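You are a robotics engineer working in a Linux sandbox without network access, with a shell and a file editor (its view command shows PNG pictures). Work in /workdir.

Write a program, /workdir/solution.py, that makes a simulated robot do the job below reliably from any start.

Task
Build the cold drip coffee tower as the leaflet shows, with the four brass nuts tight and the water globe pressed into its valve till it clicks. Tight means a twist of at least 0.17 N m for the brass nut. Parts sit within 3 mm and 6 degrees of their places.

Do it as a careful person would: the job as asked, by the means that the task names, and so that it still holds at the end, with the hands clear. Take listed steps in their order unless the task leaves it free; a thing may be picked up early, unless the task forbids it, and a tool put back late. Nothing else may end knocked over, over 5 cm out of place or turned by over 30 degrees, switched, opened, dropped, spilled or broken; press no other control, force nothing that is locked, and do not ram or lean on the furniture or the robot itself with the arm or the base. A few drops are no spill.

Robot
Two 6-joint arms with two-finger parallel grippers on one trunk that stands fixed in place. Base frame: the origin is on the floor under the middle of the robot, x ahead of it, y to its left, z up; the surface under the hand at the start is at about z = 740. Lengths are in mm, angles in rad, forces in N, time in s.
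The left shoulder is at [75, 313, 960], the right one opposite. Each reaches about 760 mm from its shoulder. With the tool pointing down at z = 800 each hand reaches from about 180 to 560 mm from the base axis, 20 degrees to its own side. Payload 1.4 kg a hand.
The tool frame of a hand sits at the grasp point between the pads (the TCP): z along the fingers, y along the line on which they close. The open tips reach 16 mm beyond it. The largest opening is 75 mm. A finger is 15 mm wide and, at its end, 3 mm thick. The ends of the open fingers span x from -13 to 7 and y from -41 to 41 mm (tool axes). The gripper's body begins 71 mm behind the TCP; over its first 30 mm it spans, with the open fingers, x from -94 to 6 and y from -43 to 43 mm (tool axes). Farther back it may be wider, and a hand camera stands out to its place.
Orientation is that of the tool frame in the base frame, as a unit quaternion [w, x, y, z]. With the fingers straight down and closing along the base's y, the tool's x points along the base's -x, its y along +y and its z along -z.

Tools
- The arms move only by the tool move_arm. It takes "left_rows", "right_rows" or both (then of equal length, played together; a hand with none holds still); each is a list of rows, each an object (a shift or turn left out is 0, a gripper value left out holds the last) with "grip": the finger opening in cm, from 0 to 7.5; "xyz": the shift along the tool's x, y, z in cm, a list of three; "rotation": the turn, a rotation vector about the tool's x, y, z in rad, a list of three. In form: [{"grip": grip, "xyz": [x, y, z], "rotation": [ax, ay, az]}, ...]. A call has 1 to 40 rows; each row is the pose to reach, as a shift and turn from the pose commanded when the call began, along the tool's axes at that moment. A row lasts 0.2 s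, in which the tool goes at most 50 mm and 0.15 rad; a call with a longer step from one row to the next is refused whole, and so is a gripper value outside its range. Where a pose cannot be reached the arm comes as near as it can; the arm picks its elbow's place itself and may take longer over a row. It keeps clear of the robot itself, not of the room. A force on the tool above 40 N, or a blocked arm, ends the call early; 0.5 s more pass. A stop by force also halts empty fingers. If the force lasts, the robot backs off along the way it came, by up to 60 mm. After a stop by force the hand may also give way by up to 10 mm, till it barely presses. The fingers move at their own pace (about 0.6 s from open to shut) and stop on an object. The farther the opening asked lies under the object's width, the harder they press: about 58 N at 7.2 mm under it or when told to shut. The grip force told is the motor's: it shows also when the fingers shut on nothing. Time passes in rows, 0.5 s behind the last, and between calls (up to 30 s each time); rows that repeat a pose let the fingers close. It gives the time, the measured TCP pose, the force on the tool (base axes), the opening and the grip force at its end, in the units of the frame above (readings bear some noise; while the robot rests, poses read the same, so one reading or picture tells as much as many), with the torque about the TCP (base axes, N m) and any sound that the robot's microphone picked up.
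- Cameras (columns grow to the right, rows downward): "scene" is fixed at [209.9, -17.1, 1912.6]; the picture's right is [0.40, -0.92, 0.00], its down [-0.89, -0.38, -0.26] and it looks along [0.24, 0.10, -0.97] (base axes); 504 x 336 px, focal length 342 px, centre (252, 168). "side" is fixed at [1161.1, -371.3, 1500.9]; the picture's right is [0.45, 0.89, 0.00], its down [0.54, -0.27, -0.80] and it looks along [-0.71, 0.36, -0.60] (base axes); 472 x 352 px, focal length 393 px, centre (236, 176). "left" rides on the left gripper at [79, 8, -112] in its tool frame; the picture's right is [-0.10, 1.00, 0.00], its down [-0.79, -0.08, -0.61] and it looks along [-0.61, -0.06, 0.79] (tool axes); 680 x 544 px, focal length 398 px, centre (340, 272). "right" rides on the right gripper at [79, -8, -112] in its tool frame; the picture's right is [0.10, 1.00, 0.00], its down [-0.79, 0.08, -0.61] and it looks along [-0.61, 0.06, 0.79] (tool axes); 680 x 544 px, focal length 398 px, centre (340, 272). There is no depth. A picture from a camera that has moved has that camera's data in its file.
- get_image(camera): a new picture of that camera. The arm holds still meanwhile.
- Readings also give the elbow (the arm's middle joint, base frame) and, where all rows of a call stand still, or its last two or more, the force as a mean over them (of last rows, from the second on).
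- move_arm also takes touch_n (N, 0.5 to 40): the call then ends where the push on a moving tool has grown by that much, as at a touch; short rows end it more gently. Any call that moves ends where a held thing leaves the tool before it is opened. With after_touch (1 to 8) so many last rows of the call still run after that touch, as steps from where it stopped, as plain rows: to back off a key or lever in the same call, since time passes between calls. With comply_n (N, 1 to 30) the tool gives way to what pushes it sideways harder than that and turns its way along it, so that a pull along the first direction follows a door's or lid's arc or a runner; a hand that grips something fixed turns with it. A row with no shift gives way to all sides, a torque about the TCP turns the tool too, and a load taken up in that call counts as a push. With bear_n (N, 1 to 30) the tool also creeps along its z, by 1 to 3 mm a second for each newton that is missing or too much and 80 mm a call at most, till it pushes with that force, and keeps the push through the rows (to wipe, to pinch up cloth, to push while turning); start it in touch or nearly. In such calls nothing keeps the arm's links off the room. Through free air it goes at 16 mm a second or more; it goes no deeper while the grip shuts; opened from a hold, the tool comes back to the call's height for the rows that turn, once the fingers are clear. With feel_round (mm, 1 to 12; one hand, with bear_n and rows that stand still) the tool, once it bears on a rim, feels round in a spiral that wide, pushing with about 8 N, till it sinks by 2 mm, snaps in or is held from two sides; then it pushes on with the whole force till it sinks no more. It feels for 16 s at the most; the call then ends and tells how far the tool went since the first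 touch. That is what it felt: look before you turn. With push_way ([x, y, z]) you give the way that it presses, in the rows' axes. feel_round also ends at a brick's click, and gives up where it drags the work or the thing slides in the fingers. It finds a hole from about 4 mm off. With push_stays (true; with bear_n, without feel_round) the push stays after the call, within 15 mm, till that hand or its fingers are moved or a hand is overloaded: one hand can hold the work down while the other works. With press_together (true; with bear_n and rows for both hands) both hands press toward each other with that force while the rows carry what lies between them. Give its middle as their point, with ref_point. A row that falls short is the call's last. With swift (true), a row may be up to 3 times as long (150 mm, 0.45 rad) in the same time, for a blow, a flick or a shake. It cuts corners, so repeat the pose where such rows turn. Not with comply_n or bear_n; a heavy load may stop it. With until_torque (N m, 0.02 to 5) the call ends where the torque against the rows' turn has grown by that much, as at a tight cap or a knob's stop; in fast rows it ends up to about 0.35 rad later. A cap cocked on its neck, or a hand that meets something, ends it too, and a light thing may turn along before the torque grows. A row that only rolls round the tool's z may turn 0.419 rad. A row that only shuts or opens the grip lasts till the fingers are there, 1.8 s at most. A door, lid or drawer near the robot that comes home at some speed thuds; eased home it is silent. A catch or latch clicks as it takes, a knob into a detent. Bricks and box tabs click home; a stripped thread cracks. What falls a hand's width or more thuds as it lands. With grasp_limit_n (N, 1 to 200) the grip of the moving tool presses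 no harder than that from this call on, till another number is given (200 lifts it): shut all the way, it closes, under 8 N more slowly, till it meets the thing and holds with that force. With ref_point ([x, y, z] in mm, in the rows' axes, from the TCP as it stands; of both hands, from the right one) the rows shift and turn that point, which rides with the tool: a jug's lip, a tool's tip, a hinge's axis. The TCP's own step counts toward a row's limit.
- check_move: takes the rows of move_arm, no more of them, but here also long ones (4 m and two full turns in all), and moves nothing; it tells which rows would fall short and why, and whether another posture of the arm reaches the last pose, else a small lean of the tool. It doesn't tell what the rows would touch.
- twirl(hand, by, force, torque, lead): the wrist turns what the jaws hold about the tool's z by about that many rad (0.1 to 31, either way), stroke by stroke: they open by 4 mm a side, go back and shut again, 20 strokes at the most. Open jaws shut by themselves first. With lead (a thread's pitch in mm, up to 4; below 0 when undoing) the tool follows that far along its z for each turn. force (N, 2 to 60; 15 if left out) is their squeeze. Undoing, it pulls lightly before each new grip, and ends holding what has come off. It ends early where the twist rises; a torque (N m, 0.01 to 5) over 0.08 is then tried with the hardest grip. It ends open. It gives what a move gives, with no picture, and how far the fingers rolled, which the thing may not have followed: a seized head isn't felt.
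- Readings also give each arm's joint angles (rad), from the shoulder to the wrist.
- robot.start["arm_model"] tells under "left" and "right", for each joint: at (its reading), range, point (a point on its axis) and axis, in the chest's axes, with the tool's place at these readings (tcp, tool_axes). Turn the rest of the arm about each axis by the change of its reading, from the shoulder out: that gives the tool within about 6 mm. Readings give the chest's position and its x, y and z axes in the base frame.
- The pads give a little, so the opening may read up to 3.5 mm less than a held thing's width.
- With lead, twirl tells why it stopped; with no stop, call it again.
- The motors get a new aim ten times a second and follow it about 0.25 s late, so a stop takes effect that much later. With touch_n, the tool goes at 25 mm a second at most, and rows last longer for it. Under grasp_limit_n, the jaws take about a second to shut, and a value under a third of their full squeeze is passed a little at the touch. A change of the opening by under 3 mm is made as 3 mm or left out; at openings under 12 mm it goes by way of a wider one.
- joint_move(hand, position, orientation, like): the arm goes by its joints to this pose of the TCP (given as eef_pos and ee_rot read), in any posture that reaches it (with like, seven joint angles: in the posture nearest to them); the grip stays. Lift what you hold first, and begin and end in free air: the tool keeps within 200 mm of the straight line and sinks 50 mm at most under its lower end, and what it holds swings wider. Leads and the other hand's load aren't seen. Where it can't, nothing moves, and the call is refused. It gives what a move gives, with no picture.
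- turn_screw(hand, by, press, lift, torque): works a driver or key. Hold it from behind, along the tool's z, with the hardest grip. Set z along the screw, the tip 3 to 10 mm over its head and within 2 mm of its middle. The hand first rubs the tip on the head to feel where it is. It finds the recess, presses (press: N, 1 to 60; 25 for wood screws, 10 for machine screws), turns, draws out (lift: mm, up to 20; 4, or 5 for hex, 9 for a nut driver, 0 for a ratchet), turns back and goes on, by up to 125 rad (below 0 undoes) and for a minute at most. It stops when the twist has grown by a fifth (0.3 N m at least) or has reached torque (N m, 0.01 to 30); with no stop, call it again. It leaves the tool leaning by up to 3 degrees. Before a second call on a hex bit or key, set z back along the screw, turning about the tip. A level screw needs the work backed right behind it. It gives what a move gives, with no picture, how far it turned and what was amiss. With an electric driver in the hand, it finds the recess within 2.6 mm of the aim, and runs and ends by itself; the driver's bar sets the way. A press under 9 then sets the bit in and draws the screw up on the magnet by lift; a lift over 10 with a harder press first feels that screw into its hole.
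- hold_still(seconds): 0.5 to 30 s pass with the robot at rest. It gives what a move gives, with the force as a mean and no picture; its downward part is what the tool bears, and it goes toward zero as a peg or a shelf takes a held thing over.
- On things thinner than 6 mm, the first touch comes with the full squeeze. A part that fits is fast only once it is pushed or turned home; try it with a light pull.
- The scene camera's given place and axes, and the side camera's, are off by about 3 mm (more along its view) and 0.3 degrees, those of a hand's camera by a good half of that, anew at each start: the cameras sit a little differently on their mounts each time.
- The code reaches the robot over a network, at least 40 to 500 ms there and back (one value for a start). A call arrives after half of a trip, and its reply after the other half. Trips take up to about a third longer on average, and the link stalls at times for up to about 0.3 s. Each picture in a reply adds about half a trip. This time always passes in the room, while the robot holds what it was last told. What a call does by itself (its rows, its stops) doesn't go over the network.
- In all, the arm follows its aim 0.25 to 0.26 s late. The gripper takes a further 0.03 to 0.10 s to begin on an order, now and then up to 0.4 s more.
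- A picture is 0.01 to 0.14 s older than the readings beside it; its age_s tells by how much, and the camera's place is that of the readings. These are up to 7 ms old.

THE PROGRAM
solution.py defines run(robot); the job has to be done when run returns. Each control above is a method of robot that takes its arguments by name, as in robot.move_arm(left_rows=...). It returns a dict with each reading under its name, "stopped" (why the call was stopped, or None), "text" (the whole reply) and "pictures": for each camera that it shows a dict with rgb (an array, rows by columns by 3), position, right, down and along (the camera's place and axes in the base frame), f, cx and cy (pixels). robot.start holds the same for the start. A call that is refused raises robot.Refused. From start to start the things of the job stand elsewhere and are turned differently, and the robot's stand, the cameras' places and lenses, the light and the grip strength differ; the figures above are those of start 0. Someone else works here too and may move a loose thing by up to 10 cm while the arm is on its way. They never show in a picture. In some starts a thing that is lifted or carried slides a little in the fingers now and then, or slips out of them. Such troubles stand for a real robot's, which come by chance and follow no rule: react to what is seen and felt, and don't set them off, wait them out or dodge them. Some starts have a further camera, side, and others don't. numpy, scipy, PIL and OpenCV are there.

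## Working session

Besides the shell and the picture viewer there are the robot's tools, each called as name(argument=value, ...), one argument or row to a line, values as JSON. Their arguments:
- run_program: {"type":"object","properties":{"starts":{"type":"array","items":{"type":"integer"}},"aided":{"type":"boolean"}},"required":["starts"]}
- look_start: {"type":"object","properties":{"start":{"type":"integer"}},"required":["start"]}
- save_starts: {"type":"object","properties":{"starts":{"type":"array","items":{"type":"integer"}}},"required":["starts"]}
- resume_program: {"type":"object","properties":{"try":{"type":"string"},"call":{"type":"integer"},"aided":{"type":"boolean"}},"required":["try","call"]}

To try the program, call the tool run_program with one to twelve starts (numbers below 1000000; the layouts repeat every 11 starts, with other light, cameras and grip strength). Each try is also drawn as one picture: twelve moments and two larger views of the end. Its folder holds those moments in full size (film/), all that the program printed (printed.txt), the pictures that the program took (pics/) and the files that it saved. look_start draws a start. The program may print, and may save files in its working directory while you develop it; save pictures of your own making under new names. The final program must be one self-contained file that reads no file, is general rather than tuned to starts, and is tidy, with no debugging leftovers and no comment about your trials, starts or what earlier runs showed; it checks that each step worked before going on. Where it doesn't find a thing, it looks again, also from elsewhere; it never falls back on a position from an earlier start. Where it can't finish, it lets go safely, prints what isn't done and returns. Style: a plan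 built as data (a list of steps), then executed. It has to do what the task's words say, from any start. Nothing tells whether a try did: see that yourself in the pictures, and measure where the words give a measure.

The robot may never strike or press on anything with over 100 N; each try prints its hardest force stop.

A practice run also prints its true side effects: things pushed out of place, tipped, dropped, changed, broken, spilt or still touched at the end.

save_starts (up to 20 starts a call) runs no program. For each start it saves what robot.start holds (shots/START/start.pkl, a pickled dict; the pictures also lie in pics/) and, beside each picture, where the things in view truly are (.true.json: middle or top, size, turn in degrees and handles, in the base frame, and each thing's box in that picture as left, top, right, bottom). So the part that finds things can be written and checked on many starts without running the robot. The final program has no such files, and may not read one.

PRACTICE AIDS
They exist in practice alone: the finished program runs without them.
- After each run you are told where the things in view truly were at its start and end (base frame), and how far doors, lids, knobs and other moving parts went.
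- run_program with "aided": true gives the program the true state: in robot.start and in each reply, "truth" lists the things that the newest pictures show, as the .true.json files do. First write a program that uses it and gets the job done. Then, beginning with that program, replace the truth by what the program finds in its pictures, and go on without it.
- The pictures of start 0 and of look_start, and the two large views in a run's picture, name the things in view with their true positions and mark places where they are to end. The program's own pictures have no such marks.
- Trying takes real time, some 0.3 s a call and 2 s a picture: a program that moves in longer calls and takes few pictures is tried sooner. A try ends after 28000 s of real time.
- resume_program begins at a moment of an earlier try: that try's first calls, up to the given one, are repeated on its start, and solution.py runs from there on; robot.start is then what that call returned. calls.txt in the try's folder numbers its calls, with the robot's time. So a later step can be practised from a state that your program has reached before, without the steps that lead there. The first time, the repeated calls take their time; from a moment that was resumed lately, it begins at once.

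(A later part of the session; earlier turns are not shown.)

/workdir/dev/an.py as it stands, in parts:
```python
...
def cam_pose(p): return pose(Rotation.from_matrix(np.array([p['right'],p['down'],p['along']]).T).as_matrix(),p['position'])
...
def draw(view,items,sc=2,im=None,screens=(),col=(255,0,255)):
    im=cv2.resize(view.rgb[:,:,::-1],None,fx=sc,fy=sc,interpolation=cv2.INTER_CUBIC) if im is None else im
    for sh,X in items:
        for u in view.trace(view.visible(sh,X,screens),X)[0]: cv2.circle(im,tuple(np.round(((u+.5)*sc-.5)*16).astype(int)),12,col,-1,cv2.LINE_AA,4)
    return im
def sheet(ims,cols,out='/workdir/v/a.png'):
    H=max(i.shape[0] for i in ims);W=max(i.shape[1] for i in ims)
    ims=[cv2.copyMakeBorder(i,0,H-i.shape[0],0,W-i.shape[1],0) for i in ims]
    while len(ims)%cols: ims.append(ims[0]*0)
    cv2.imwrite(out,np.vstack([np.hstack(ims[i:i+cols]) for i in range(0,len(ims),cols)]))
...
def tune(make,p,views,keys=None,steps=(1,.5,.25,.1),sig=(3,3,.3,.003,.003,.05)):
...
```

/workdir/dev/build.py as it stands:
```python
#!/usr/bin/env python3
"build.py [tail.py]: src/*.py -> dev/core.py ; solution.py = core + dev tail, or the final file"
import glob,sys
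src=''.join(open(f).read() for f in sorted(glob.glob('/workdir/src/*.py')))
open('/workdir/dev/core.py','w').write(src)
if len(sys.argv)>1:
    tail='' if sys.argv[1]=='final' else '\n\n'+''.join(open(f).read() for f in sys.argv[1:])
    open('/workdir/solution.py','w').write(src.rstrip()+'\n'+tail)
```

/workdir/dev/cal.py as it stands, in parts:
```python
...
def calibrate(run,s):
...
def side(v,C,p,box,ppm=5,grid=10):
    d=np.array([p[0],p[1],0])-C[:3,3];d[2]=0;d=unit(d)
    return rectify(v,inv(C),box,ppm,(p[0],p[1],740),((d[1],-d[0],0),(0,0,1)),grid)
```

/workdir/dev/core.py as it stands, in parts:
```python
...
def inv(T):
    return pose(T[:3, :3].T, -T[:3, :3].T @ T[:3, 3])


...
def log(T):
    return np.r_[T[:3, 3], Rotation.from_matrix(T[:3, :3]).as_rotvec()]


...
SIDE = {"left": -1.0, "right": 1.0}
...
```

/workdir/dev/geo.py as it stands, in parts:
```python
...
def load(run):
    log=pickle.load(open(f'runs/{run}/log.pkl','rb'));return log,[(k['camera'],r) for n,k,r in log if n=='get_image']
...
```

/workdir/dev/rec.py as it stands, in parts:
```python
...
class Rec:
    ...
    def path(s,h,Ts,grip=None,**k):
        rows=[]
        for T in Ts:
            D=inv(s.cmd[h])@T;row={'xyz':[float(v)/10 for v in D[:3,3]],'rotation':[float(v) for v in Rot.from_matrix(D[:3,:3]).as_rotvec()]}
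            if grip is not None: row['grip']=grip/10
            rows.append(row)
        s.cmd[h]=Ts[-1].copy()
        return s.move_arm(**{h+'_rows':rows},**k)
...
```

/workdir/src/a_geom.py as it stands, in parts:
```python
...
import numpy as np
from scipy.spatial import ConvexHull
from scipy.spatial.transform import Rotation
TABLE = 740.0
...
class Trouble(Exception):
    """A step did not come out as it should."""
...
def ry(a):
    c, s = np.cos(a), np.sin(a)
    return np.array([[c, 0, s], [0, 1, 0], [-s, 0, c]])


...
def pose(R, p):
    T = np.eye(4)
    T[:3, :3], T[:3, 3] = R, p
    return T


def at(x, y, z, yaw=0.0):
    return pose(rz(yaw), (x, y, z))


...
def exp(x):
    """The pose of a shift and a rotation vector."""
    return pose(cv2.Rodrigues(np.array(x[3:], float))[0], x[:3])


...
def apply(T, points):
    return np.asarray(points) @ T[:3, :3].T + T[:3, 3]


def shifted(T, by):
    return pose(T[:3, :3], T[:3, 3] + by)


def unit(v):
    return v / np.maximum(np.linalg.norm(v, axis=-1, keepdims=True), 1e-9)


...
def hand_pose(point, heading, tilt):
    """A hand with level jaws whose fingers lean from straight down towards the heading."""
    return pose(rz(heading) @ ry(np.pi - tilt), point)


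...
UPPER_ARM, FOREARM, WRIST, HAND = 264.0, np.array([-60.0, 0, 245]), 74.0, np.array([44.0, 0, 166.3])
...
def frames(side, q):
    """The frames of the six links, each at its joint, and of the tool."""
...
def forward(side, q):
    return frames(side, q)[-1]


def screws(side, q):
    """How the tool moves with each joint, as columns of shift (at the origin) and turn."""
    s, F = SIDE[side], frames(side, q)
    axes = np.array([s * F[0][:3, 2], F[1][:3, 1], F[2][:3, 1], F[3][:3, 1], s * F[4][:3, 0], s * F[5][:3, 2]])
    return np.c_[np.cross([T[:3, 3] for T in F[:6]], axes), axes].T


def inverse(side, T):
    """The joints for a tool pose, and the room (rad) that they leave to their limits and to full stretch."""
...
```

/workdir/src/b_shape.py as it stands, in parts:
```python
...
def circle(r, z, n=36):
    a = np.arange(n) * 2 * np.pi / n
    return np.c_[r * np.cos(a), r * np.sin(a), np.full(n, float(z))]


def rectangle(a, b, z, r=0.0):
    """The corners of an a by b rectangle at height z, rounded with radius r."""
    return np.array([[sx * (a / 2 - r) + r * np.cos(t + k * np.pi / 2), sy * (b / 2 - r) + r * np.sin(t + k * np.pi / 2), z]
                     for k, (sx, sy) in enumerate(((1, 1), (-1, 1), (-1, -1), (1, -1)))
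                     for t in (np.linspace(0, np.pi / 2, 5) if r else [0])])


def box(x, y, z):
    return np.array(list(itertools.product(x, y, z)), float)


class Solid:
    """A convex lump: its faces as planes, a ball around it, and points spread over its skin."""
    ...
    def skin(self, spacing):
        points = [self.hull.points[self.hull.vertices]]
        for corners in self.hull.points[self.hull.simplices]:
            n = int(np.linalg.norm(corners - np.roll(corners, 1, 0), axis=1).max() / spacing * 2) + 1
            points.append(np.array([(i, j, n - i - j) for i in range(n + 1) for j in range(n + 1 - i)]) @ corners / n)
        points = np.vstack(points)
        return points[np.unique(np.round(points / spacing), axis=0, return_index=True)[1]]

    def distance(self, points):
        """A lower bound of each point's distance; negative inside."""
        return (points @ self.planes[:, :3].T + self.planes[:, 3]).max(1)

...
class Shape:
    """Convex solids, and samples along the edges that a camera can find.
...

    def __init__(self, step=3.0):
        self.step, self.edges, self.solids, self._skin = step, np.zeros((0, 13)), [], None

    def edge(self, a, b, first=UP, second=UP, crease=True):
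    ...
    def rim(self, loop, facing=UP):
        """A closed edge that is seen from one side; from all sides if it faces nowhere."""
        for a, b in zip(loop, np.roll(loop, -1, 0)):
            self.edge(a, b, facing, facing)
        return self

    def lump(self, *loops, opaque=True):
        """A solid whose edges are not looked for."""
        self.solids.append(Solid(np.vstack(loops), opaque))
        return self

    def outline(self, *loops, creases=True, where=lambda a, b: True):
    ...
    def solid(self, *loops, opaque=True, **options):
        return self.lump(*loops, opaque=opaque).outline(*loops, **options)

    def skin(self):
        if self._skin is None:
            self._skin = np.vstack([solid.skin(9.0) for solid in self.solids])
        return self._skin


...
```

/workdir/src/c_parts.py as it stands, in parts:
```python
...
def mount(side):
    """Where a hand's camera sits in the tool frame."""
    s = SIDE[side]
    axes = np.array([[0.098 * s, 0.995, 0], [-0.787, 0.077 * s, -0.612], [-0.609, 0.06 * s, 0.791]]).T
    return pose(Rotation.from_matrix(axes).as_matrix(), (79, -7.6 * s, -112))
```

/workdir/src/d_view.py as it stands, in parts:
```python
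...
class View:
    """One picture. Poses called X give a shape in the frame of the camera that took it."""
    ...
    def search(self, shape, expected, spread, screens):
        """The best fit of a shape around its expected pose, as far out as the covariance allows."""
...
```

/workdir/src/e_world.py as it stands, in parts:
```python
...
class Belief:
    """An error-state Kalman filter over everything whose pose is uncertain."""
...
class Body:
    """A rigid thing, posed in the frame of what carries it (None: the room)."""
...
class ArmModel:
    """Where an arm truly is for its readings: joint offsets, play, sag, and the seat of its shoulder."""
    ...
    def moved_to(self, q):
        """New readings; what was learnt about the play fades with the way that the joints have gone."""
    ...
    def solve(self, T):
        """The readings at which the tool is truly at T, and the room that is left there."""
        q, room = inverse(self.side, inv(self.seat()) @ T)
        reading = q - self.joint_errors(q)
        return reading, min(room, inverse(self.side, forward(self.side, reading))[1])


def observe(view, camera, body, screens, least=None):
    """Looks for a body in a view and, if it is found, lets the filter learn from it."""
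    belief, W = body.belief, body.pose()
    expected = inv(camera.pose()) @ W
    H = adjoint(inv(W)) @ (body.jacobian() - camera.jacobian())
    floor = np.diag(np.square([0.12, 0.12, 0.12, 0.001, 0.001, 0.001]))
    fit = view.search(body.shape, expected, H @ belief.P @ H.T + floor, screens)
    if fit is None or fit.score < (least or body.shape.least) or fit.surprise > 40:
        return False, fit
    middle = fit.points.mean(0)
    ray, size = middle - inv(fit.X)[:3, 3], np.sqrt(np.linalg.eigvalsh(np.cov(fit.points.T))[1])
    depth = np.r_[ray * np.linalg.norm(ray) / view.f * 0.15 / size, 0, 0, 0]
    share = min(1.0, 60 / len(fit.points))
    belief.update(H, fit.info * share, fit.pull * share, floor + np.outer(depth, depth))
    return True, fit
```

View /workdir/v/a.png

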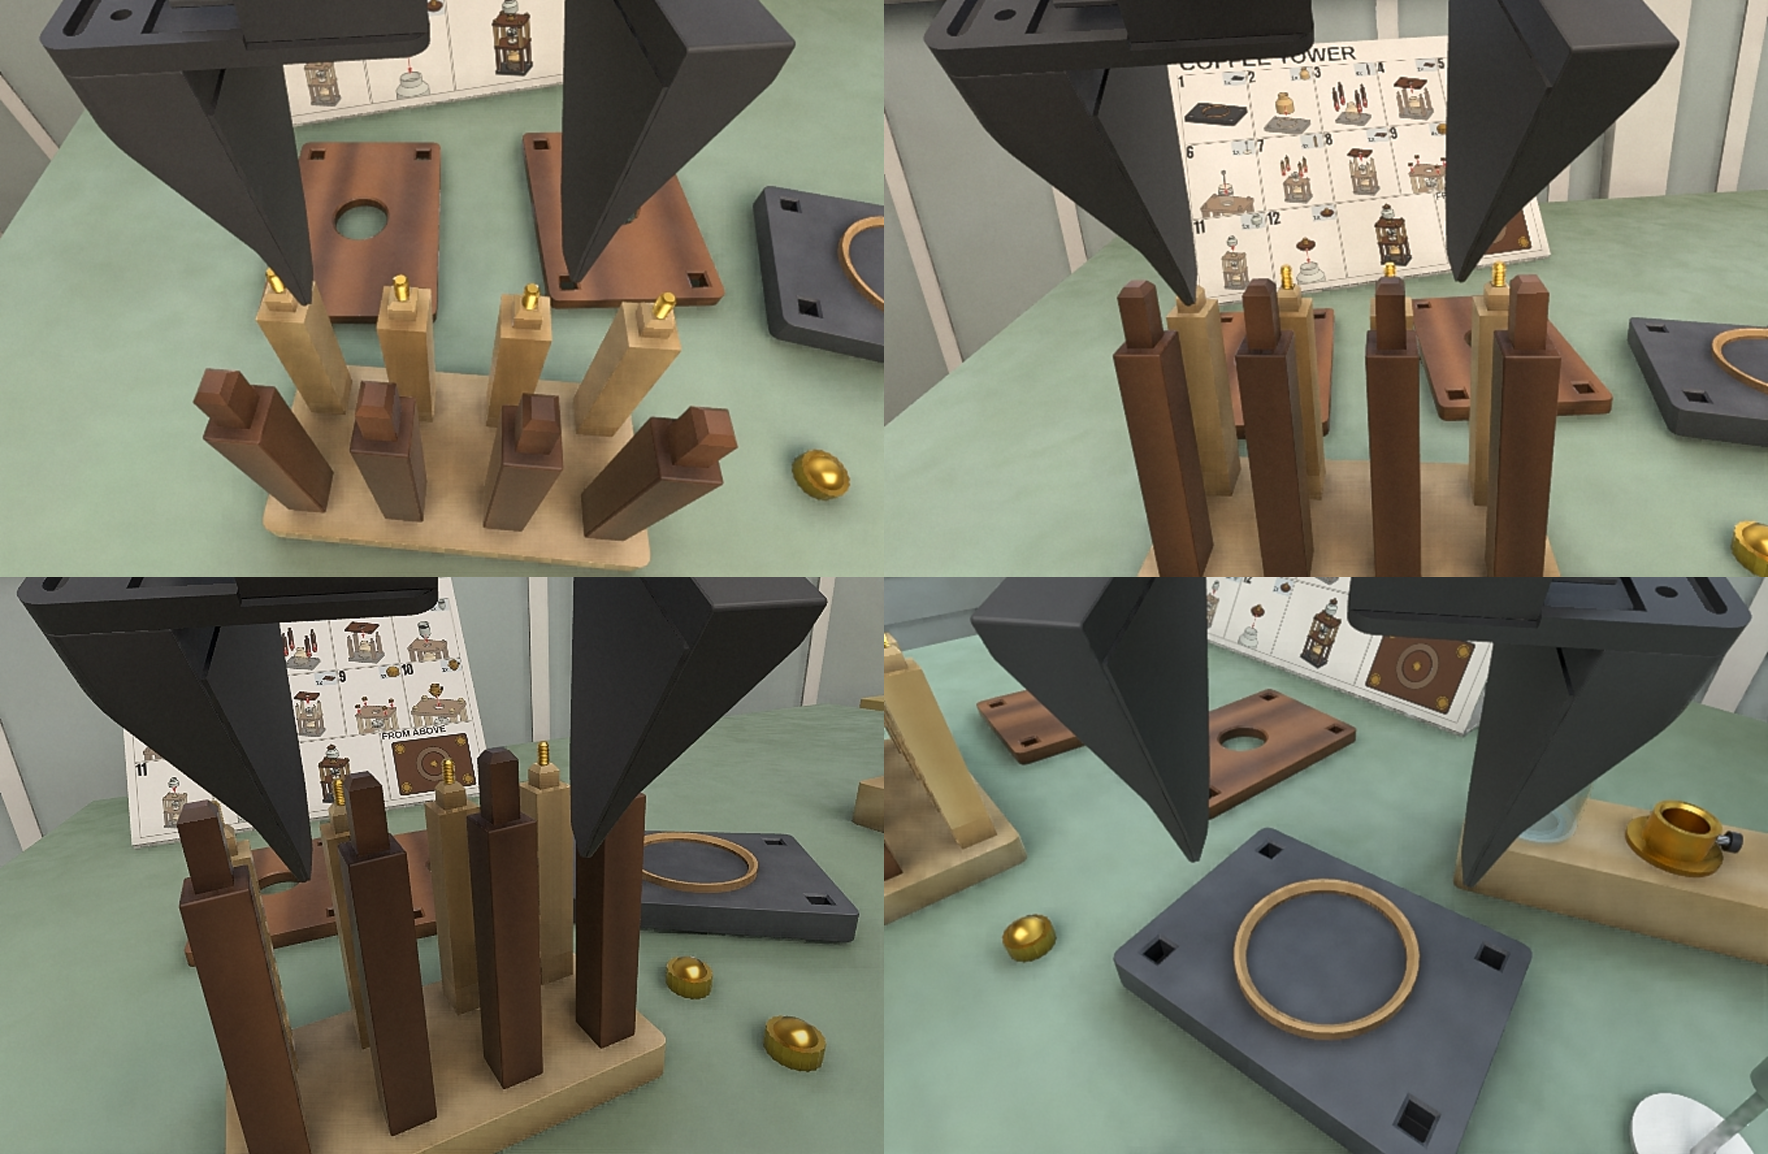

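```bash
cd /workdir && cat > dev/t.py <<'EOF'
import sys;sys.path.insert(0,'dev')
from cal import *
def rack(a=200,b=100,h=19,r=6,w=20,dsh=139,t=10.5,dtop=165,ch=3,cw=7,psh=129,pt=137,pw=10.5,stud=151,sr=3,ptop=0):
    sh=Shape().solid(rectangle(a,b,0,r),rectangle(a,b,h,r))
    for x in (-75,-25,25,75):
        o=np.array([x,-25,0]);sh.solid(rectangle(w,w,h)+o,rectangle(w,w,dsh)+o).solid(rectangle(t,t,dsh)+o,rectangle(t,t,dtop-ch)+o,rectangle(cw,cw,dtop)+o)
        o=np.array([x,25,0]);sh.solid(rectangle(w,w,h)+o,rectangle(w,w,psh)+o).solid(rectangle(pw,pw,psh)+o,rectangle(pw,pw,pt)+o).solid(circle(sr,pt,12)+o,circle(sr,stud,12)+o)
    return sh
def finger(s):
    sh=Shape()
    def sec(z,x0,x1,y0,y1): return box((x0,x1),(s*y0,s*y1),(z,))
    sh.lump(sec(17.5,-5,4.5,-1,3.5),sec(-8,-20,5,-1,10))
    sh.lump(sec(-8,-20,5,-1,10),sec(-44,-52,5,0,25),sec(-58,-68,5,0,29))
    sh.lump(sec(-56,-72,5,0,29),sec(-66,-92,5,0,29))
    return sh
def screens(h,w=75):
    X=inv(mount(h));return [(so,X@at(0,s*w/2,0)) for s in(1,-1) for so in finger(s).solids]+[(Solid(box((-94,6),(-43,43),(-60,-84))),X)]
views=[]
for s in (0,3,4,6):
    V,tr=calibrate('006',s);K=sorted(V)
    P=np.array([t['centre'] for t in tr if 'pillar' in t['name']]);yaw=[t['yaw'] for t in tr if 'pillar' in t['name']][0]
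    if len(P)!=8: print(s,len(P));continue
    T=at(*P.mean(0)[:2],740,np.radians(yaw))
    for k in K[-2:]:
        v,C,n=V[k];f=v.search(rack(),inv(C)@T,np.diag(np.square([3,3,3,.01,.01,.02])),screens('left'));print(s,k,f.score,log(inv(inv(C)@T)@f.X));views.append([v,f.X,screens('left')])
p=tune(rack,dict(a=200,b=100,h=19,r=6,w=20,dsh=139,t=10.5,dtop=165,ch=3,cw=7,psh=129,pt=137,pw=10.5,stud=151,sr=3),views,keys='a b r w dsh t ch cw psh pt pw sr h'.split(),steps=(2,.5,.2),sig=(3,3,3,.01,.01,.02))
sheet([draw(v,[(rack(**p),X)],1.5,screens=sc)[:500] for v,X,sc in views[2:6]],2)
EOF
time python3 dev/t.py
```

```text
0 070_left 0.6057417432649342 [ 1.396 -1.378  0.852 -0.005 -0.    -0.007]
0 074_left 0.7039480734140137 [-0.311  0.414  0.71  -0.002 -0.    -0.003]
3 070_left 0.21132011550699456 [ 0.977  1.358 -1.64   0.03   0.009 -0.027]
3 074_left 0.2512794780755441 [-5.048  8.469  0.756  0.005  0.015  0.047]
4 072_left 0.6261414294159243 [ 1.311 -2.112  0.003 -0.005 -0.     0.007]
4 077_left 0.6930580792051024 [ 0.016  1.315 -0.326 -0.001 -0.001  0.009]
6 074_left 0.6044704498071691 [-0.617 -3.686  0.601 -0.003 -0.     0.005]
6 079_left 0.5793733684925225 [-0.065 -2.782 -2.644 -0.003 -0.004  0.003]
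0.562 {'a': 201.5, 'b': 98.7, 'h': 18.9, 'r': 10.5, 'w': 19.7, 'dsh': 139.0, 't': 11.0, 'dtop': 165, 'ch': 3.3, 'cw': 6.5, 'psh': 129, 'pt': 137.0, 'pw': 11.0, 'stud': 151, 'sr': 3}
real	0m36.006s
user	0m35.255s
sys	0m0.486s
```

View /workdir/v/a.png

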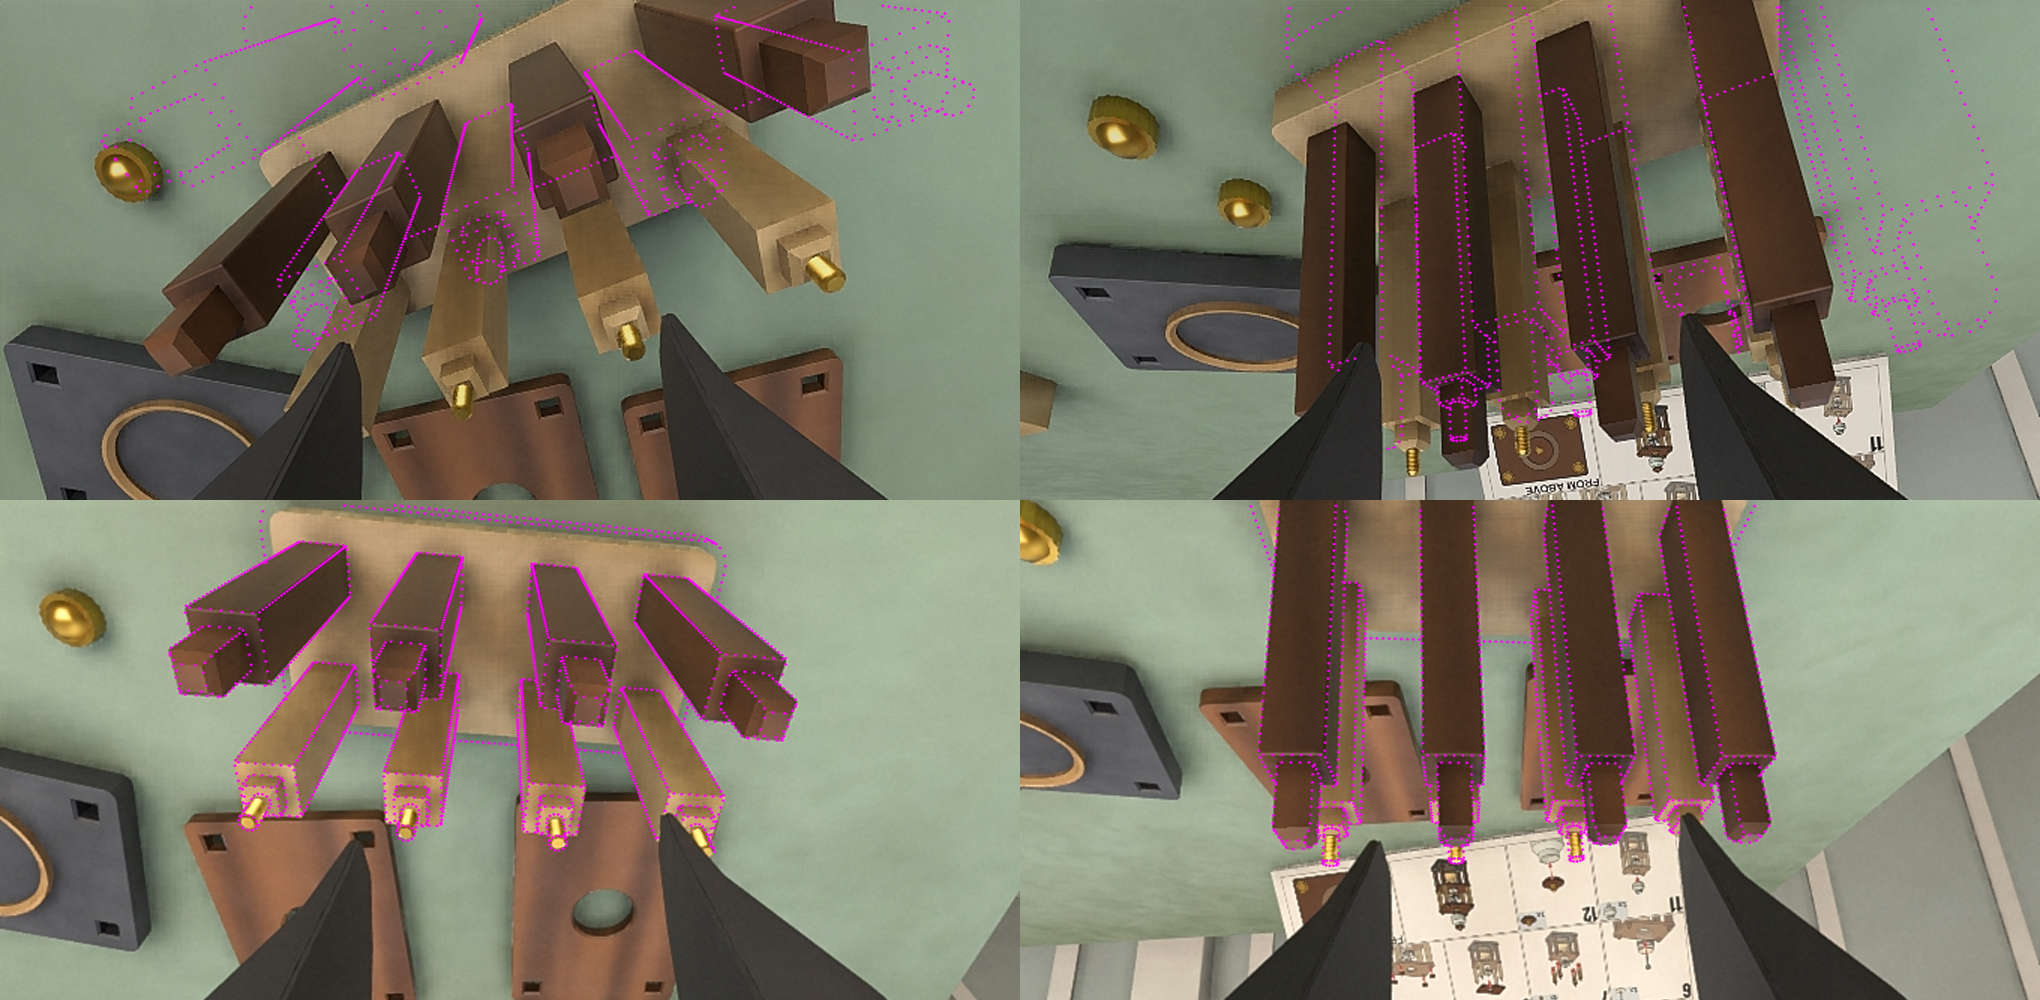

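```bash
cd /workdir && cat > dev/t.py <<'EOF'
import sys;sys.path.insert(0,'dev')
from an import *
for s in (0,4):
  L=pickle.load(open(f'runs/006_start{s}/log.pkl','rb'));E=[]
  for n,k,r in L:
    if 'left_eef_pos' in r:
        for h in SIDE:
            q=np.delete(r[h+'_joint angles'],2);T=pose(Rotation.from_quat(np.roll(r[h+'_ee_rot'],-1)).as_matrix(),r[h+'_eef_pos'])
            E.append(np.r_[forward(h,q)[:3,3]-T[:3,3],1000*log(inv(forward(h,q))@T)[3:]])
            last=r
    if n=='get_image' and s==0:
        h=k['camera'];p=r['pictures'][h];q=np.delete(last[h+'_joint angles'],2);print(log(inv(forward(h,q)@mount(h))@cam_pose(p))*[1,1,1,1e3,1e3,1e3],p.get('age_s'))
  E=np.array(E);print(E.mean(0),E.std(0))
n,k,r=[l for l in L if l[0]=='get_image'][0];print({a:b for a,b in r.items() if a not in('pictures','truth','cmd')});print({a:b for a,b in list(r['pictures'].values())[0].items() if a!='rgb'})
n,k,r=[l for l in L if l[0]=='move_arm'][3];print({a:b for a,b in r.items() if a not in('pictures','truth','cmd')})
EOF
python3 dev/t.py
```

```text
[ 0.525  0.629 -1.092 -0.924 -0.866 -0.552] 0.033
[ 0.278  0.506 -0.475 -0.095  0.728 -1.196] 0.016
[ 0.17  -0.209 -1.009  0.046  0.553 -1.661] 0.043
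[ 0.427  0.685 -0.886 -0.768 -0.987 -0.939] 0.036
[-0.05   0.993 -0.685 -1.316  0.116 -0.262] 0.018
[ 0.533  0.642 -0.883  1.224 -0.136 -0.501] 0.034
[ 0.048  0.564 -0.881 -0.247 -0.374 -2.022] 0.017
[-0.333  0.544 -1.094  0.258 -1.466 -0.278] 0.019
[-0.017 -0.194 -1.38   3.326 -1.541 -1.099] 0.045
[ 0.561  0.066  0.392 -0.457  0.285 -0.79 ] 0.017
[ 0.293 -0.132  0.84  -1.946  1.289 -1.001] 0.042
[-0.434  0.369  0.669 -2.749 -0.446 -0.157] 0.035
[-0.656 -0.313  1.205  0.863 -0.714 -0.369] 0.018
[-0.128 -0.003  1.044  0.971 -1.093 -1.747] 0.03
[-0.232 -0.541  0.205  0.587 -1.291 -1.655] 0.022
[ 0.019 -0.088 -0.034  0.141  0.31   0.013] [0.246 0.249 0.278 0.942 1.226 1.03 ]
[-0.012 -0.029  0.046  0.124 -0.105 -0.024] [0.247 0.213 0.269 1.109 1.34  1.138]
{'stopped': None, 'text': 'taken', 'taken': '', 'real': 3.5995919704437256}
{'position': array([395.8, -76.2, 978.6]), 'right': array([-0.64 ,  0.768, -0.037]), 'down': array([0.422, 0.391, 0.818]), 'along': array([ 0.642,  0.507, -0.574]), 'f': 398.5, 'cx': 340.0, 'cy': 272.0, 'age_s': 0.035}
{'stopped': None, 'text': "clock: 7.6\nleft_eef_pos: [246.5, 447.7, 1000.7]\nleft_ee_rot: [0.095, -0.003, 0.995, 0.001]\nleft_ft_force: [-1.6, -1.8, -1.9]\nleft_torque: [0.04, 0.03, 0.04]\nleft_gripper_width: 75.0\nleft_grip_force: 0.0\nleft_joint angles: [-0.641, -0.134, 0.0, 1.85, 1.271, 1.459, -0.627]\nleft_elbow: [48.1, 291.0, 1221.9]\nright_eef_pos: [483.4, -7.6, 941.8]\nright_ee_rot: [0.146, -0.293, 0.944, 0.041]\nright_ft_force: [-4.6, -4.4, -1.4]\nright_torque: [0.04, -0.1, -0.08]\nright_gripper_width: 75.0\nright_grip_force: 0.1\nright_joint angles: [0.607, 1.077, 0.0, 0.33, 1.429, 1.581, 0.003]\nright_elbow: [267.0, -155.9, 1085.1]\nright hand out of reach, approached as far as the arm can: row 2 (row 2: the arm can't take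 that pose from this posture; short by 21.0 mm and 0.0 rad)\nright joints allow a turn about the tool's z of: [2.094, -2.094]\nchest position: [0.1, 0.1, 959.9]\nchest axes: [[1.0, 0.0, 0.0], [0.0, 1.0, 0.0], [0.0, 0.0, 1.0]]", 'clock': 7.6, 'left_eef_pos': [246.5, 447.7, 1000.7], 'left_ee_rot': [0.095, -0.003, 0.995, 0.001], 'left_ft_force': [-1.6, -1.8, -1.9], 'left_torque': [0.04, 0.03, 0.04], 'left_gripper_width': 75.0, 'left_grip_force': 0.0, 'left_joint angles': [-0.641, -0.134, 0.0, 1.85, 1.271, 1.459, -0.627], 'left_elbow': [48.1, 291.0, 1221.9], 'right_eef_pos': [483.4, -7.6, 941.8], 'right_ee_rot': [0.146, -0.293, 0.944, 0.041], 'right_ft_force': [-4.6, -4.4, -1.4], 'right_torque': [0.04, -0.1, -0.08], 'right_gripper_width': 75.0, 'right_grip_force': 0.1, 'right_joint angles': [0.607, 1.077, 0.0, 0.33, 1.429, 1.581, 0.003], 'right_elbow': [267.0, -155.9, 1085.1], 'right hand out of reach, approached as far as the arm can': "row 2 (row 2: the arm can't take that pose from this posture; short by 21.0 mm and 0.0 rad)", "right joints allow a turn about the tool's z of": [2.094, -2.094], 'chest position': [0.1, 0.1, 959.9], 'chest axes': [[1.0, 0.0, 0.0], [0.0, 1.0, 0.0], [0.0, 0.0, 1.0]], 'real': 3.8027963638305664}
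```

```bash
cd /workdir && python3 - <<'EOF'
s=open('src/b_shape.py').read()
s=s.replace('''    def __init__(self, step=3.0):
        self.step, self.edges, self.solids, self._skin = step, np.zeros((0, 13)), [], None
''','''    def __init__(self, step=3.0, spacing=9.0):
        self.step, self.spacing, self.edges, self.solids, self._skin = step, spacing, np.zeros((0, 13)), [], None
''').replace("solid.skin(9.0)","solid.skin(self.spacing)")
s=s.replace('''def box(x, y, z):''','''def square(a, z):
    return rectangle(a, a, z)


def lathe(*profile, n=36):
    """The corners of a turned part whose profile is given as radius, height, radius, height ..."""
    return np.vstack([circle(r, z, n) for r, z in zip(profile[::2], profile[1::2])])


def box(x, y, z):''')
open('src/b_shape.py','w').write(s)
EOF
cat > src/c_parts.py <<'EOF'
# ------------------------------------------------------------------------------------- parts
# A part's origin is the middle of the face on which it rests.

CORNERS = [np.array([x, y, 0.0]) for x in (70, -70) for y in (45, -45)]


def base_shape():
    shape = Shape().solid(rectangle(174, 124, 0, 5.75), rectangle(174, 124, 24, 5.75))
    shape.outline(lathe(45.15, 24, 45.15, 30.25)).rim(circle(40.05, 24))
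    for corner in CORNERS:
        shape.rim(square(11.1, 23.5) + corner)
    return shape


def shelf_shape():
    shape = Shape().solid(rectangle(170, 120, 0, 6), rectangle(170, 120, 12, 6)).rim(circle(22.1, 12))
    for corner in CORNERS:
        shape.rim(square(14.75, 12) + corner)
    return shape


def dark_pillar_shape():
    shape = Shape().solid(square(20, 0), square(20, 120))
    shape.solid(square(11, 120), square(11, 143), square(6.5, 146))
    return shape.solid(square(11, 0), square(11, -11), square(6.5, -14))


def pale_pillar_shape():
    shape = Shape().solid(square(20, 0), square(20, 110))
    return shape.solid(square(11, 110), square(11, 118)).solid(lathe(3, 118, 3, 132, n=12))


def pillar_rack_shape():
    return Shape().solid(rectangle(190, 90, 0, 6), rectangle(190, 90, 19, 6))


def glass_rack_shape():
    return Shape().solid(rectangle(250, 70, 0, 6), rectangle(250, 70, 40, 6))


def carafe_shape():
    return Shape().solid(lathe(39, 0, 39, 45, 22.5, 70)).solid(lathe(22.5, 70, 22.5, 90))


def cup_shape():
    shape = Shape().solid(lathe(27, 0, 27, 62), opaque=False).solid(lathe(27.3, 43, 27.3, 56))
    return shape.solid(lathe(19, 0, 19, -10, 4, -30), opaque=False)


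def filter_shape():
    shape = Shape().solid(lathe(23.5, 0, 23.5, 4)).solid(lathe(2.5, 4, 2.5, 60, n=12))
    return shape.solid(lathe(6.5, 60, 6.5, 74, 4.5, 76, n=16))


def valve_shape():
    shape = Shape().solid(lathe(25, 0, 25, 4)).solid(lathe(17, 4, 17, 22)).solid(lathe(19, 0, 19, -10, 4, -28))
    return shape.solid(apply(pose(ry(np.pi / 2), (0, 0, 14)), lathe(6, 24, 6, 29, n=16)))


def globe_shape():
    shape = Shape().solid(lathe(12, 0, 42, 20, 42, 48, 25, 67), opaque=False).solid(lathe(25, 67, 25, 85), opaque=False)
    return shape.solid(lathe(12, 0, 12, -18), opaque=False)


def lid_shape():
    return Shape().solid(lathe(28, 8, 28, 12)).solid(lathe(8, 12, 8, 30, 6, 32, n=20)).solid(lathe(21, 0, 21, 8))


def nut_shape():
    return Shape().solid(lathe(13, 0, 13, 10)).lump(lathe(10, 10, 7, 14, 2, 16))


def finger_shape(s):
    """A finger of the shut hand in the tool frame; s is the sign of its side."""
    def cut(z, back, thick):
        return box((back, 4), (0, s * thick), (z,))
    shape = Shape(spacing=7.0).lump(cut(16.5, -4, 2.5), cut(-8, -19, 9))
    return shape.lump(cut(-8, -19, 9), cut(-44, -51, 23), cut(-58, -68, 27)).lump(cut(-56, -72, 27), cut(-68, -92, 27))


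def palm_shape(side):
    shape = Shape(spacing=14.0).lump(box((-94, 6), (-43, 43), (-62, -84))).lump(box((-92, -70), (-15, 15), (-84, -112)))
    shape.lump(lathe(29, -84, 29, -190, n=12) + (-44, 0, 0)).lump(apply(mount(side), box((-13, 13), (-13, 13), (-25, -1))))
    return shape.lump(box((70, -20), (-10, 10), (-116, -126)))


def wrist_shape():
    return Shape(spacing=24.0).lump(box((-105, 35), (-36, 36), (40, 106))).lump(box((-36, 36), (-45, 45), (-36, 40)))


def link_shape(start, end):
    return Shape(spacing=30.0).lump(box((-38, 38), (-42, 42), (-36, 36)) + start, box((-34, 34), (-40, 40), (0,)) + end)


def mount(side):
    """Where a hand's camera sits in the tool frame."""
    s = SIDE[side]
    axes = np.array([[0.098 * s, 0.995, 0], [-0.787, 0.077 * s, -0.612], [-0.609, 0.06 * s, 0.791]]).T
    return pose(Rotation.from_matrix(axes).as_matrix(), (79, -7.6 * s, -112))


EOF
cat > src/f_arm.py <<'EOF'


# ---------------------------------------------------------------------------------- the arms

def clearances(points, obstacles):
    """For each row of points, a lower bound of its distance from the obstacles, up to 60 mm."""
    flat, least = points.reshape(-1, 3), np.full(points.shape[0] * points.shape[1], 60.0)
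    for solid, T in obstacles:
        offset = flat - apply(T, solid.middle)
        near = np.einsum("ij,ij->i", offset, offset) < (solid.radius + 60) ** 2
        if near.any():
            least[near] = np.minimum(least[near], solid.distance(apply(inv(T), flat[near])))
    return least.reshape(points.shape[:2]).min(1)


def between(A, B, share):
    return pose(A[:3, :3] @ exp(share * log(inv(A) @ B))[:3, :3], A[:3, 3] + share * (B[:3, 3] - A[:3, 3]))


class Arm:
    """Moves one arm. Poses are true ones; joint vectors are readings, which the friction keeps off the command."""

    FRICTION = np.array([0.005, 0.014, 0.012, 0.010, 0.006, 0.006])
    LEVER = np.array([450.0, 450, 400, 300, 220, 150])
    MARGIN = 28.0

    def __init__(self, world, side):
        self.world, self.side, self.model = world, side, ArmModel(world.belief, side)
        self.camera = Body(world.belief, side, None, self.model, mount(side), [1.2] * 3 + [0.003] * 3)
        self.fingers, self.palm, self.wrist = {s: finger_shape(s) for s in (1, -1)}, palm_shape(side), wrist_shape()
        self.links = link_shape((0, 0, 0), (0, 0, UPPER_ARM)), link_shape((-30, 0, 0), FOREARM)
        self.held, self.command, self.in_step = None, None, False
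        self.lead = np.array([-self.FRICTION, self.FRICTION])

    def read(self, reply):
        q = np.delete(reply[self.side + "_joint angles"], 2)
        tcp, S = forward(self.side, q)[:3, 3], screws(self.side, q)
        J = S[:3] + np.cross(S[3:].T, tcp).T
        self.model.moved_to(q + J.T @ np.linalg.solve(J @ J.T + 1e5 * np.eye(3), reply[self.side + "_eef_pos"] - tcp))
        self.opening, self.force = reply[self.side + "_gripper_width"], np.array(reply[self.side + "_ft_force"])
        self.torque = np.array(reply[self.side + "_torque"])

    @property
    def q(self):
        return self.model.q

    def pose(self):
        return self.model.pose()

    def pieces(self, q=None, opening=None):
        """The shapes of the arm, from the shoulder out, with their poses."""
        F, half = self.model.frames(q), (self.opening if opening is None else opening) / 2
        return [(self.links[0], F[1]), (self.links[1], F[2]), (self.wrist, F[3]), (self.palm, F[6])] + \
               [(finger, F[6] @ at(0, s * half, 0)) for s, finger in self.fingers.items()]

    def clearance(self, qs, obstacles, opening=None, load=None):
        """How far the arm and its load (a shape and its pose in the tool frame) stay from the obstacles."""
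        rows = []
        for q in qs:
            pieces = self.pieces(q, opening)[1:]
            pieces += [(load[0], pieces[2][1] @ load[1])] if load else []
            rows.append(np.vstack([apply(T, shape.skin()) for shape, T in pieces]))
        return clearances(np.array(rows), obstacles)

    def route(self, goal):
        """Waypoints from here to the goal that keep clear of everything, by a lazy roadmap."""
        obstacles, load = self.world.obstacles(self), self.held and (self.held.shape, self.held.T)
        ends = np.array([self.q, goal])
        slack = self.clearance(ends, obstacles, load=load) - 3

        def clear(a, b):
            qs = np.linspace(a, b, int(np.linalg.norm((b - a) * self.LEVER) / 18) + 2)
            away = np.linalg.norm((qs[:, None] - ends) * self.LEVER, axis=2)
            needed = np.minimum((slack + 0.12 * away).min(1), self.MARGIN)
            return (self.clearance(qs, obstacles, load=load) >= needed).all()

        nodes, known, rng = list(ends), {}, np.random.default_rng(0)
        tips = np.array([forward(self.side, q)[:3, 3] for q in ends])
        for spread in (0, 0.5, 0.5, 1, 1, 1.5):
            for _ in range(90 if spread else 0):
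                T = forward(self.side, ends[0] + (ends[1] - ends[0]) * np.clip(rng.uniform(-0.3, 1.3), 0, 1))
                T = shifted(T, spread * rng.uniform((-200, -130, -30), (40, 130, 200)))
                T = T @ exp(spread * np.r_[0, 0, 0, 0, rng.uniform(-0.6, 0.2), 0])
                q, room = inverse(self.side, T)
                within = 200 < T[0, 3] < tips[:, 0].max() + 30 and abs(T[1, 3]) < max(np.abs(tips[:, 1]).max(), 480)
                if room > 0.06 and within and self.clearance([q], obstacles, load=load)[0] > self.MARGIN:
                    nodes.append(q)
            cost = np.linalg.norm((np.array(nodes)[:, None] - nodes) * self.LEVER, axis=2) + 60
            for _ in range(60):
                for (i, j), free in known.items():
                    cost[i, j] = cost[j, i] = cost[i, j] * free
                before, way = dijkstra(cost, indices=1, return_predecessors=True)[1], [0]
                while way[-1] not in (1, -9999):
                    way.append(before[way[-1]])
                if way[-1] != 1:
                    break
                for leg in zip(way, way[1:]):
                    if leg not in known:
                        known[leg] = clear(nodes[leg[0]], nodes[leg[1]])
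                    if not known[leg]:
                        break
                else:
                    return [nodes[i] for i in way]
        raise Trouble(f"no clear way for the {self.side} arm")

    def send(self, commands, grip=None, **options):
        """Plays joint commands as rows, one for each (more where a step is too long)."""
        poses, last = [], self.command
        for q in commands:
            step = log(inv(forward(self.side, last)) @ forward(self.side, q))
            n = int(max(np.linalg.norm(step[:3]) / 44, np.linalg.norm(step[3:]) / 0.135)) + 1
            poses += [(k, forward(self.side, k)) for k in np.linspace(last, q, n + 1)[1:]]
            last = q
        for first in range(0, len(poses), 40):
            back, batch = inv(forward(self.side, self.command)), poses[first:first + 40]
            rows = [{"xyz": (x[:3] / 10).tolist(), "rotation": x[3:].tolist()} for x in (log(back @ T) for _, T in batch)]
            for row in rows if grip is not None else ():
                row["grip"] = float(np.clip(grip, 0, 75)) / 10
            reply = self.world.call("move_arm", **{self.side + "_rows": rows}, **options)
            self.command = batch[-1][0]
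            if reply["stopped"] or "out of reach" in reply["text"]:
                self.command, self.in_step = self.q, False
                break
        return reply

    def synchronise(self):
        """After a stop the robot's own command is unknown; this sets it to where the arm stands."""
        if not self.in_step:
            self.command, T = self.q, forward(self.side, self.q)
            self.world.call("joint_move", hand=self.side, position=T[:3, 3].tolist(),
                            orientation=np.roll(Rotation.from_matrix(T[:3, :3]).as_quat(), 1).tolist())
            self.in_step = True

    def follow(self, qs, learn=True, **options):
        """Leads the joints through these readings, commanding beyond them by what the friction takes."""
        start, joints = self.q, np.arange(6)
        mark, way, lead, commands = start.copy(), np.zeros(6, int), self.command - start, []
        for q in qs:
            moves = np.abs(q - mark) > 0.0004
            way[moves], mark[moves] = (q > mark)[moves], q[moves]
            lead[moves] = self.lead[way, joints][moves]
            commands.append(q + lead)
        reply = self.send(commands + commands[-1:], **options)
        if learn and not reply["stopped"]:
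            slid = (self.q - start) * (2 * way - 1) > 0.0004
            stuck = ~slid & ((qs[-1] - self.q) * (2 * way - 1) > 0.0004) & (mark != start)
            change = (self.command - self.q - self.lead[way, joints]) * (slid | stuck)
            self.lead[way, joints] += 0.8 * change
        return reply

    def reach(self, T):
        q, room = self.model.solve(T)
        if room < 0.02:
            raise Trouble(f"a place is beyond the {self.side} arm")
        return q

    def travel(self, T, **options):
        """Goes to a pose through free air."""
        self.synchronise()
        way, qs = self.route(self.reach(T)), []
        for a, b in zip(way, way[1:]):
            n = int(np.linalg.norm((b - a) * self.LEVER) / 45) + 3
            qs += [a + (b - a) * (1 - np.cos(np.pi * k / n)) / 2 for k in range(1, n + 1)]
        if self.follow(qs, **options)["stopped"]:
            raise Trouble(f"the {self.side} arm was stopped on its way")

    def line(self, *poses, step=12.0, **options):
        """Moves the tool along straight lines, by so many mm a row."""
        qs, A = [], self.pose()
        for B in poses:
            x = log(inv(A) @ B)
            n = int(max(np.linalg.norm(x[:3]), 150 * np.linalg.norm(x[3:])) / step) + 1
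            qs += [self.reach(between(A, B, k / n)) for k in range(1, n + 1)]
            A = B
        return self.follow(qs, **options)

    def grip(self, opening, **options):
        return self.send([self.command], grip=opening, **options)


# --------------------------------------------------------------------------------- the room

class World:
    """The robot, its cameras and the things on the table."""

    def __init__(self, robot):
        self.robot, self.belief, self.bodies = robot, Belief(), {}
        self.arms = {side: Arm(self, side) for side in SIDE}
        self.cameras = {side: arm.camera for side, arm in self.arms.items()}
        for name, picture in robot.start["pictures"].items():
            if name not in SIDE:
                axes = Rotation.from_matrix(np.array([picture["right"], picture["down"], picture["along"]]).T).as_matrix()
                self.cameras[name] = Body(self.belief, name, None, None, pose(axes, picture["position"]), [2.5, 2.5, 5] + [0.004] * 3)
        self.furniture = [(Solid(box((-200, 1500), (-1200, 1200), (TABLE - 300, TABLE))), np.eye(4)),
                          (Solid(box((-100, 115), (-420, 420), (TABLE, 1010))), np.eye(4))]
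        for arm in self.arms.values():
            arm.read(robot.start)

    def call(self, name, **arguments):
        reply = getattr(self.robot, name)(**arguments)
        for arm in self.arms.values() if "left_eef_pos" in reply else ():
            arm.read(reply)
        return reply

    def add(self, name, shape, carrier, T, sigma):
        self.bodies[name] = Body(self.belief, name, shape, carrier, T, sigma)
        return self.bodies[name]

    def obstacles(self, arm, but=()):
        pieces = [(body.shape, body.pose()) for body in self.bodies.values() if body is not arm.held and body not in but]
        pieces += [piece for other in self.arms.values() if other is not arm for piece in other.pieces()]
        return self.furniture + [(solid, T) for shape, T in pieces for solid in shape.solids]

    def screens(self, camera, body):
        """What may hide a body from a camera that is at this pose."""
        pieces = [(other.shape, other.pose()) for other in self.bodies.values() if other is not body]
        pieces += [piece for arm in self.arms.values() for piece in arm.pieces()]
        back, target = inv(camera), apply(inv(camera) @ body.pose(), body.shape.skin())
        middle = (target.min(0) + target.max(0)) / 2
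        size, screens = np.linalg.norm(target - middle, axis=1).max() + 40, []
        for shape, T in pieces:
            for solid in shape.solids:
                point = apply(back @ T, solid.middle)
                share = np.clip(point @ middle / (middle @ middle), 0, 1)
                if solid.opaque and np.linalg.norm(point - share * middle) < solid.radius + share * size:
                    screens.append((solid, back @ T))
        return screens

    def picture(self, name):
        return View(self.call("get_image", camera=name)["pictures"][name])

    def look(self, name, bodies, view=None):
        """Takes a picture and returns those of the bodies that were found in it."""
        view, camera = view or self.picture(name), self.cameras[name]
        return [body for body in bodies if observe(view, camera, body, self.screens(camera.pose(), body))[0]]
EOF
sed -i 's/^from scipy.spatial import ConvexHull/from scipy.sparse.csgraph import dijkstra\nfrom scipy.spatial import ConvexHull/' src/a_geom.py
sed -i 's/fit.score < (least or body.shape.least)/fit.score < (least or 0.45)/' src/e_world.py
python3 dev/build.py; cat dev/kin.py | tail -25
```

```text
    r=np.hypot(W[0],W[1])-20-74*np.sin(pitch);z=W[2]-74*np.cos(pitch);d=np.hypot(r,z)
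    e=np.arccos(np.clip((d*d-264**2-LF**2)/(2*264*LF),-1,1))
    q2=np.arctan2(r,z)-np.arctan2(LF*np.sin(e),264+LF*np.cos(e));q3=e+AF
    q=np.array([s*a,q2,q3,pitch-q2-q3,s*b+np.pi/2,s*c])
    return q,264+LF-d
def margin(h,T):
    q,slack=ik(h,T)
    return min(np.min(q-QLO),np.min(QHI-q),slack/100)
def quat(R):
    x,y,z,w=Rot.from_matrix(R).as_quat();return [w,x,y,z]
def read(r,h):
    q=r[h+'_ee_rot'];return pose(Rot.from_quat([q[1],q[2],q[3],q[0]]).as_matrix(),r[h+'_eef_pos'])
def tool(p,yaw=0,tilt=0,lean=0):
    "yaw: heading; tilt: fingers from straight down toward the heading"
    return pose(rz(yaw)@ry(np.pi-tilt)@rx(lean),p)
CAM={'left':pose(np.array([[-0.098,0.995,0.001],[-0.787,-0.077,-0.612],[-0.609,-0.06,0.791]]).T,[79,7.6,-112]),
     'right':pose(np.array([[0.098,0.995,0.001],[-0.787,0.077,-0.612],[-0.609,0.06,0.791]]).T,[79,-7.6,-112])}
for h in CAM: CAM[h][:3,:3]=Rot.from_matrix(CAM[h][:3,:3]).as_matrix()
def cam_pose(p): return pose(Rot.from_matrix(np.array([p['right'],p['down'],p['along']]).T).as_matrix(),p['position'])
def onplane(p,uv,z):
    T=cam_pose(p);d=T[:3,:3]@[(uv[0]-p['cx'])/p['f'],(uv[1]-p['cy'])/p['f'],1];return T[:3,3]+d*(z-T[2,3])/d[2]
def aim(h,target,dist,yaw,tilt,uv=(340,200),lean=0):
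    T=tool([0,0,0],yaw,tilt,lean);C=T@CAM[h]
    d=C[:3,:3]@[(uv[0]-340)/398.5,(uv[1]-272)/398.5,1];d/=np.linalg.norm(d)
    T[:3,3]=np.array(target)-d*dist-C[:3,3];return T
```

```bash
cd /workdir && cat > dev/common.py <<'EOF'
import sys, pickle, time, traceback
np.set_printoptions(precision=2, suppress=True, linewidth=200)
class Tap:
    "counts and logs the robot's calls"
    def __init__(s, robot):
        s.r, s.start, s.Refused, s.log, s.n, s.clock = robot, robot.start, robot.Refused, [], 0, 0
    def __getattr__(s, name):
        def f(**k):
            s.n += 1
            r = getattr(s.r, name)(**k)
            s.clock = r.get('clock', s.clock)
            s.log.append((s.n, name, k, {a: b for a, b in r.items() if a != 'pictures'}))
            return r
        return f
    def save(s):
        pickle.dump(s.log, open('log.pkl', 'wb'))
def true_things(robot):
    tr = {}
    for t in robot.start['truth']:
        if all(np.linalg.norm(np.subtract(t['centre'], u['centre'])) > 5 for u in tr.get(t['name'], [])):
            tr.setdefault(t['name'], []).append(t)
    return tr
def aim(side, target, dist, heading, tilt, uv=(340, 130)):
    T = hand_pose((0, 0, 0), heading, tilt); C = T @ mount(side)
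    d = unit(C[:3, :3] @ [(uv[0] - 340) / 398.5, (uv[1] - 272) / 398.5, 1])
    return shifted(T, np.array(target) - d * dist - C[:3, 3])
def guarded(f):
    def run(robot):
        out = sys.stdout; sys.stdout = open('out.txt', 'w', buffering=1); tap = Tap(robot); t = time.time()
        try: f(tap)
        except Exception: traceback.print_exc(file=sys.stdout); traceback.print_exc(limit=-2, file=out)
        tap.save(); print('calls', tap.n, 'clock', tap.clock, 'real', round(time.time() - t), file=out); sys.stdout = out
    return run
EOF
cat > dev/x1.py <<'EOF'
@guarded
def run(robot):
    w = World(robot); rng = np.random.default_rng(2)
    w.furniture.append((Solid(box((290, 1000), (-600, 600), (700, 915))), np.eye(4)))
    for h, arm in w.arms.items():
        arm.travel(hand_pose((215, -SIDE[h] * 500, 1020), -SIDE[h] * 0.9, 0.35))
    w.picture('scene')
    if 'side' in w.cameras: w.picture('side')
    tr = true_things(robot)
    h = 'right'; arm = w.arms[h]
    def show(tag, T):
        print(tag, robot.clock, 'err', log(inv(T) @ arm.pose())[:3] @ T[:3, :3].T, 'dq', (arm.q - arm.reach(T)) * 1e3, 'cmd-q', (arm.command - arm.q) * 1e3, 'F', arm.force, 'M', arm.torque)
    T = hand_pose((430, -20, 980), .6, .6); arm.travel(T); show('travel', T)
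    for k in range(12):
        T = shifted(T, rng.normal(size=3) * (1, 3, 8)[k % 3]); arm.line(T); show(f'line{k%3}', T)
        if k % 4 == 3: arm.line(T); show('again', T); w.call('hold_still', seconds=2); show('wait ', T)
    print(arm.lead * 1e3)
    if 'stone tower base' not in tr: return
    t = tr['stone tower base'][0]; c = np.array(t['centre'], float)
    base = w.add('base', base_shape(), None, at(*c[:2], 740, np.radians(t['yaw'])), [3, 3, .2, .001, .001, .02])
    hd = np.arctan2(c[1] + 300, c[0] - 60); rad = np.hypot(c[1] + 300, c[0] - 60); tilt = max(.5, (rad - 440) / 250)
    for d, dh in ((330, 0), (300, .3)):
        arm.travel(aim(h, c, d, hd + dh, .25)); print(w.look(h, [base]))
    w.furniture.pop(); arm.grip(0)
    c = base.pose()[:3, 3] + (0, 0, 24)
    T = hand_pose(c, hd, tilt) @ at(0, 0, -16); arm.travel(shifted(T, (0, 0, 50))); arm.line(shifted(T, (0, 0, 8))); show('above', T)
    q0 = arm.command.copy(); S = screws(h, arm.q); p = apply(forward(h, arm.q), (0, 0, 16)); J = S[:3] + np.cross(S[3:].T, p).T
    for dz in (0, -5, -10, -15, -20, -30, -40, -30, -15, 0, 20):
        r = arm.send([inverse(h, shifted(forward(h, q0), (0, 0, dz - 8)))[0]] * 3); show(f'press {dz}', T); print('   Jz', J[2], r['stopped'])
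        if r['stopped'] or np.linalg.norm(arm.force) > 34: break
    arm.line(shifted(T, (0, 0, 80)))
EOF
python3 dev/build.py dev/common.py dev/x1.py
```

```text
(no output)
```

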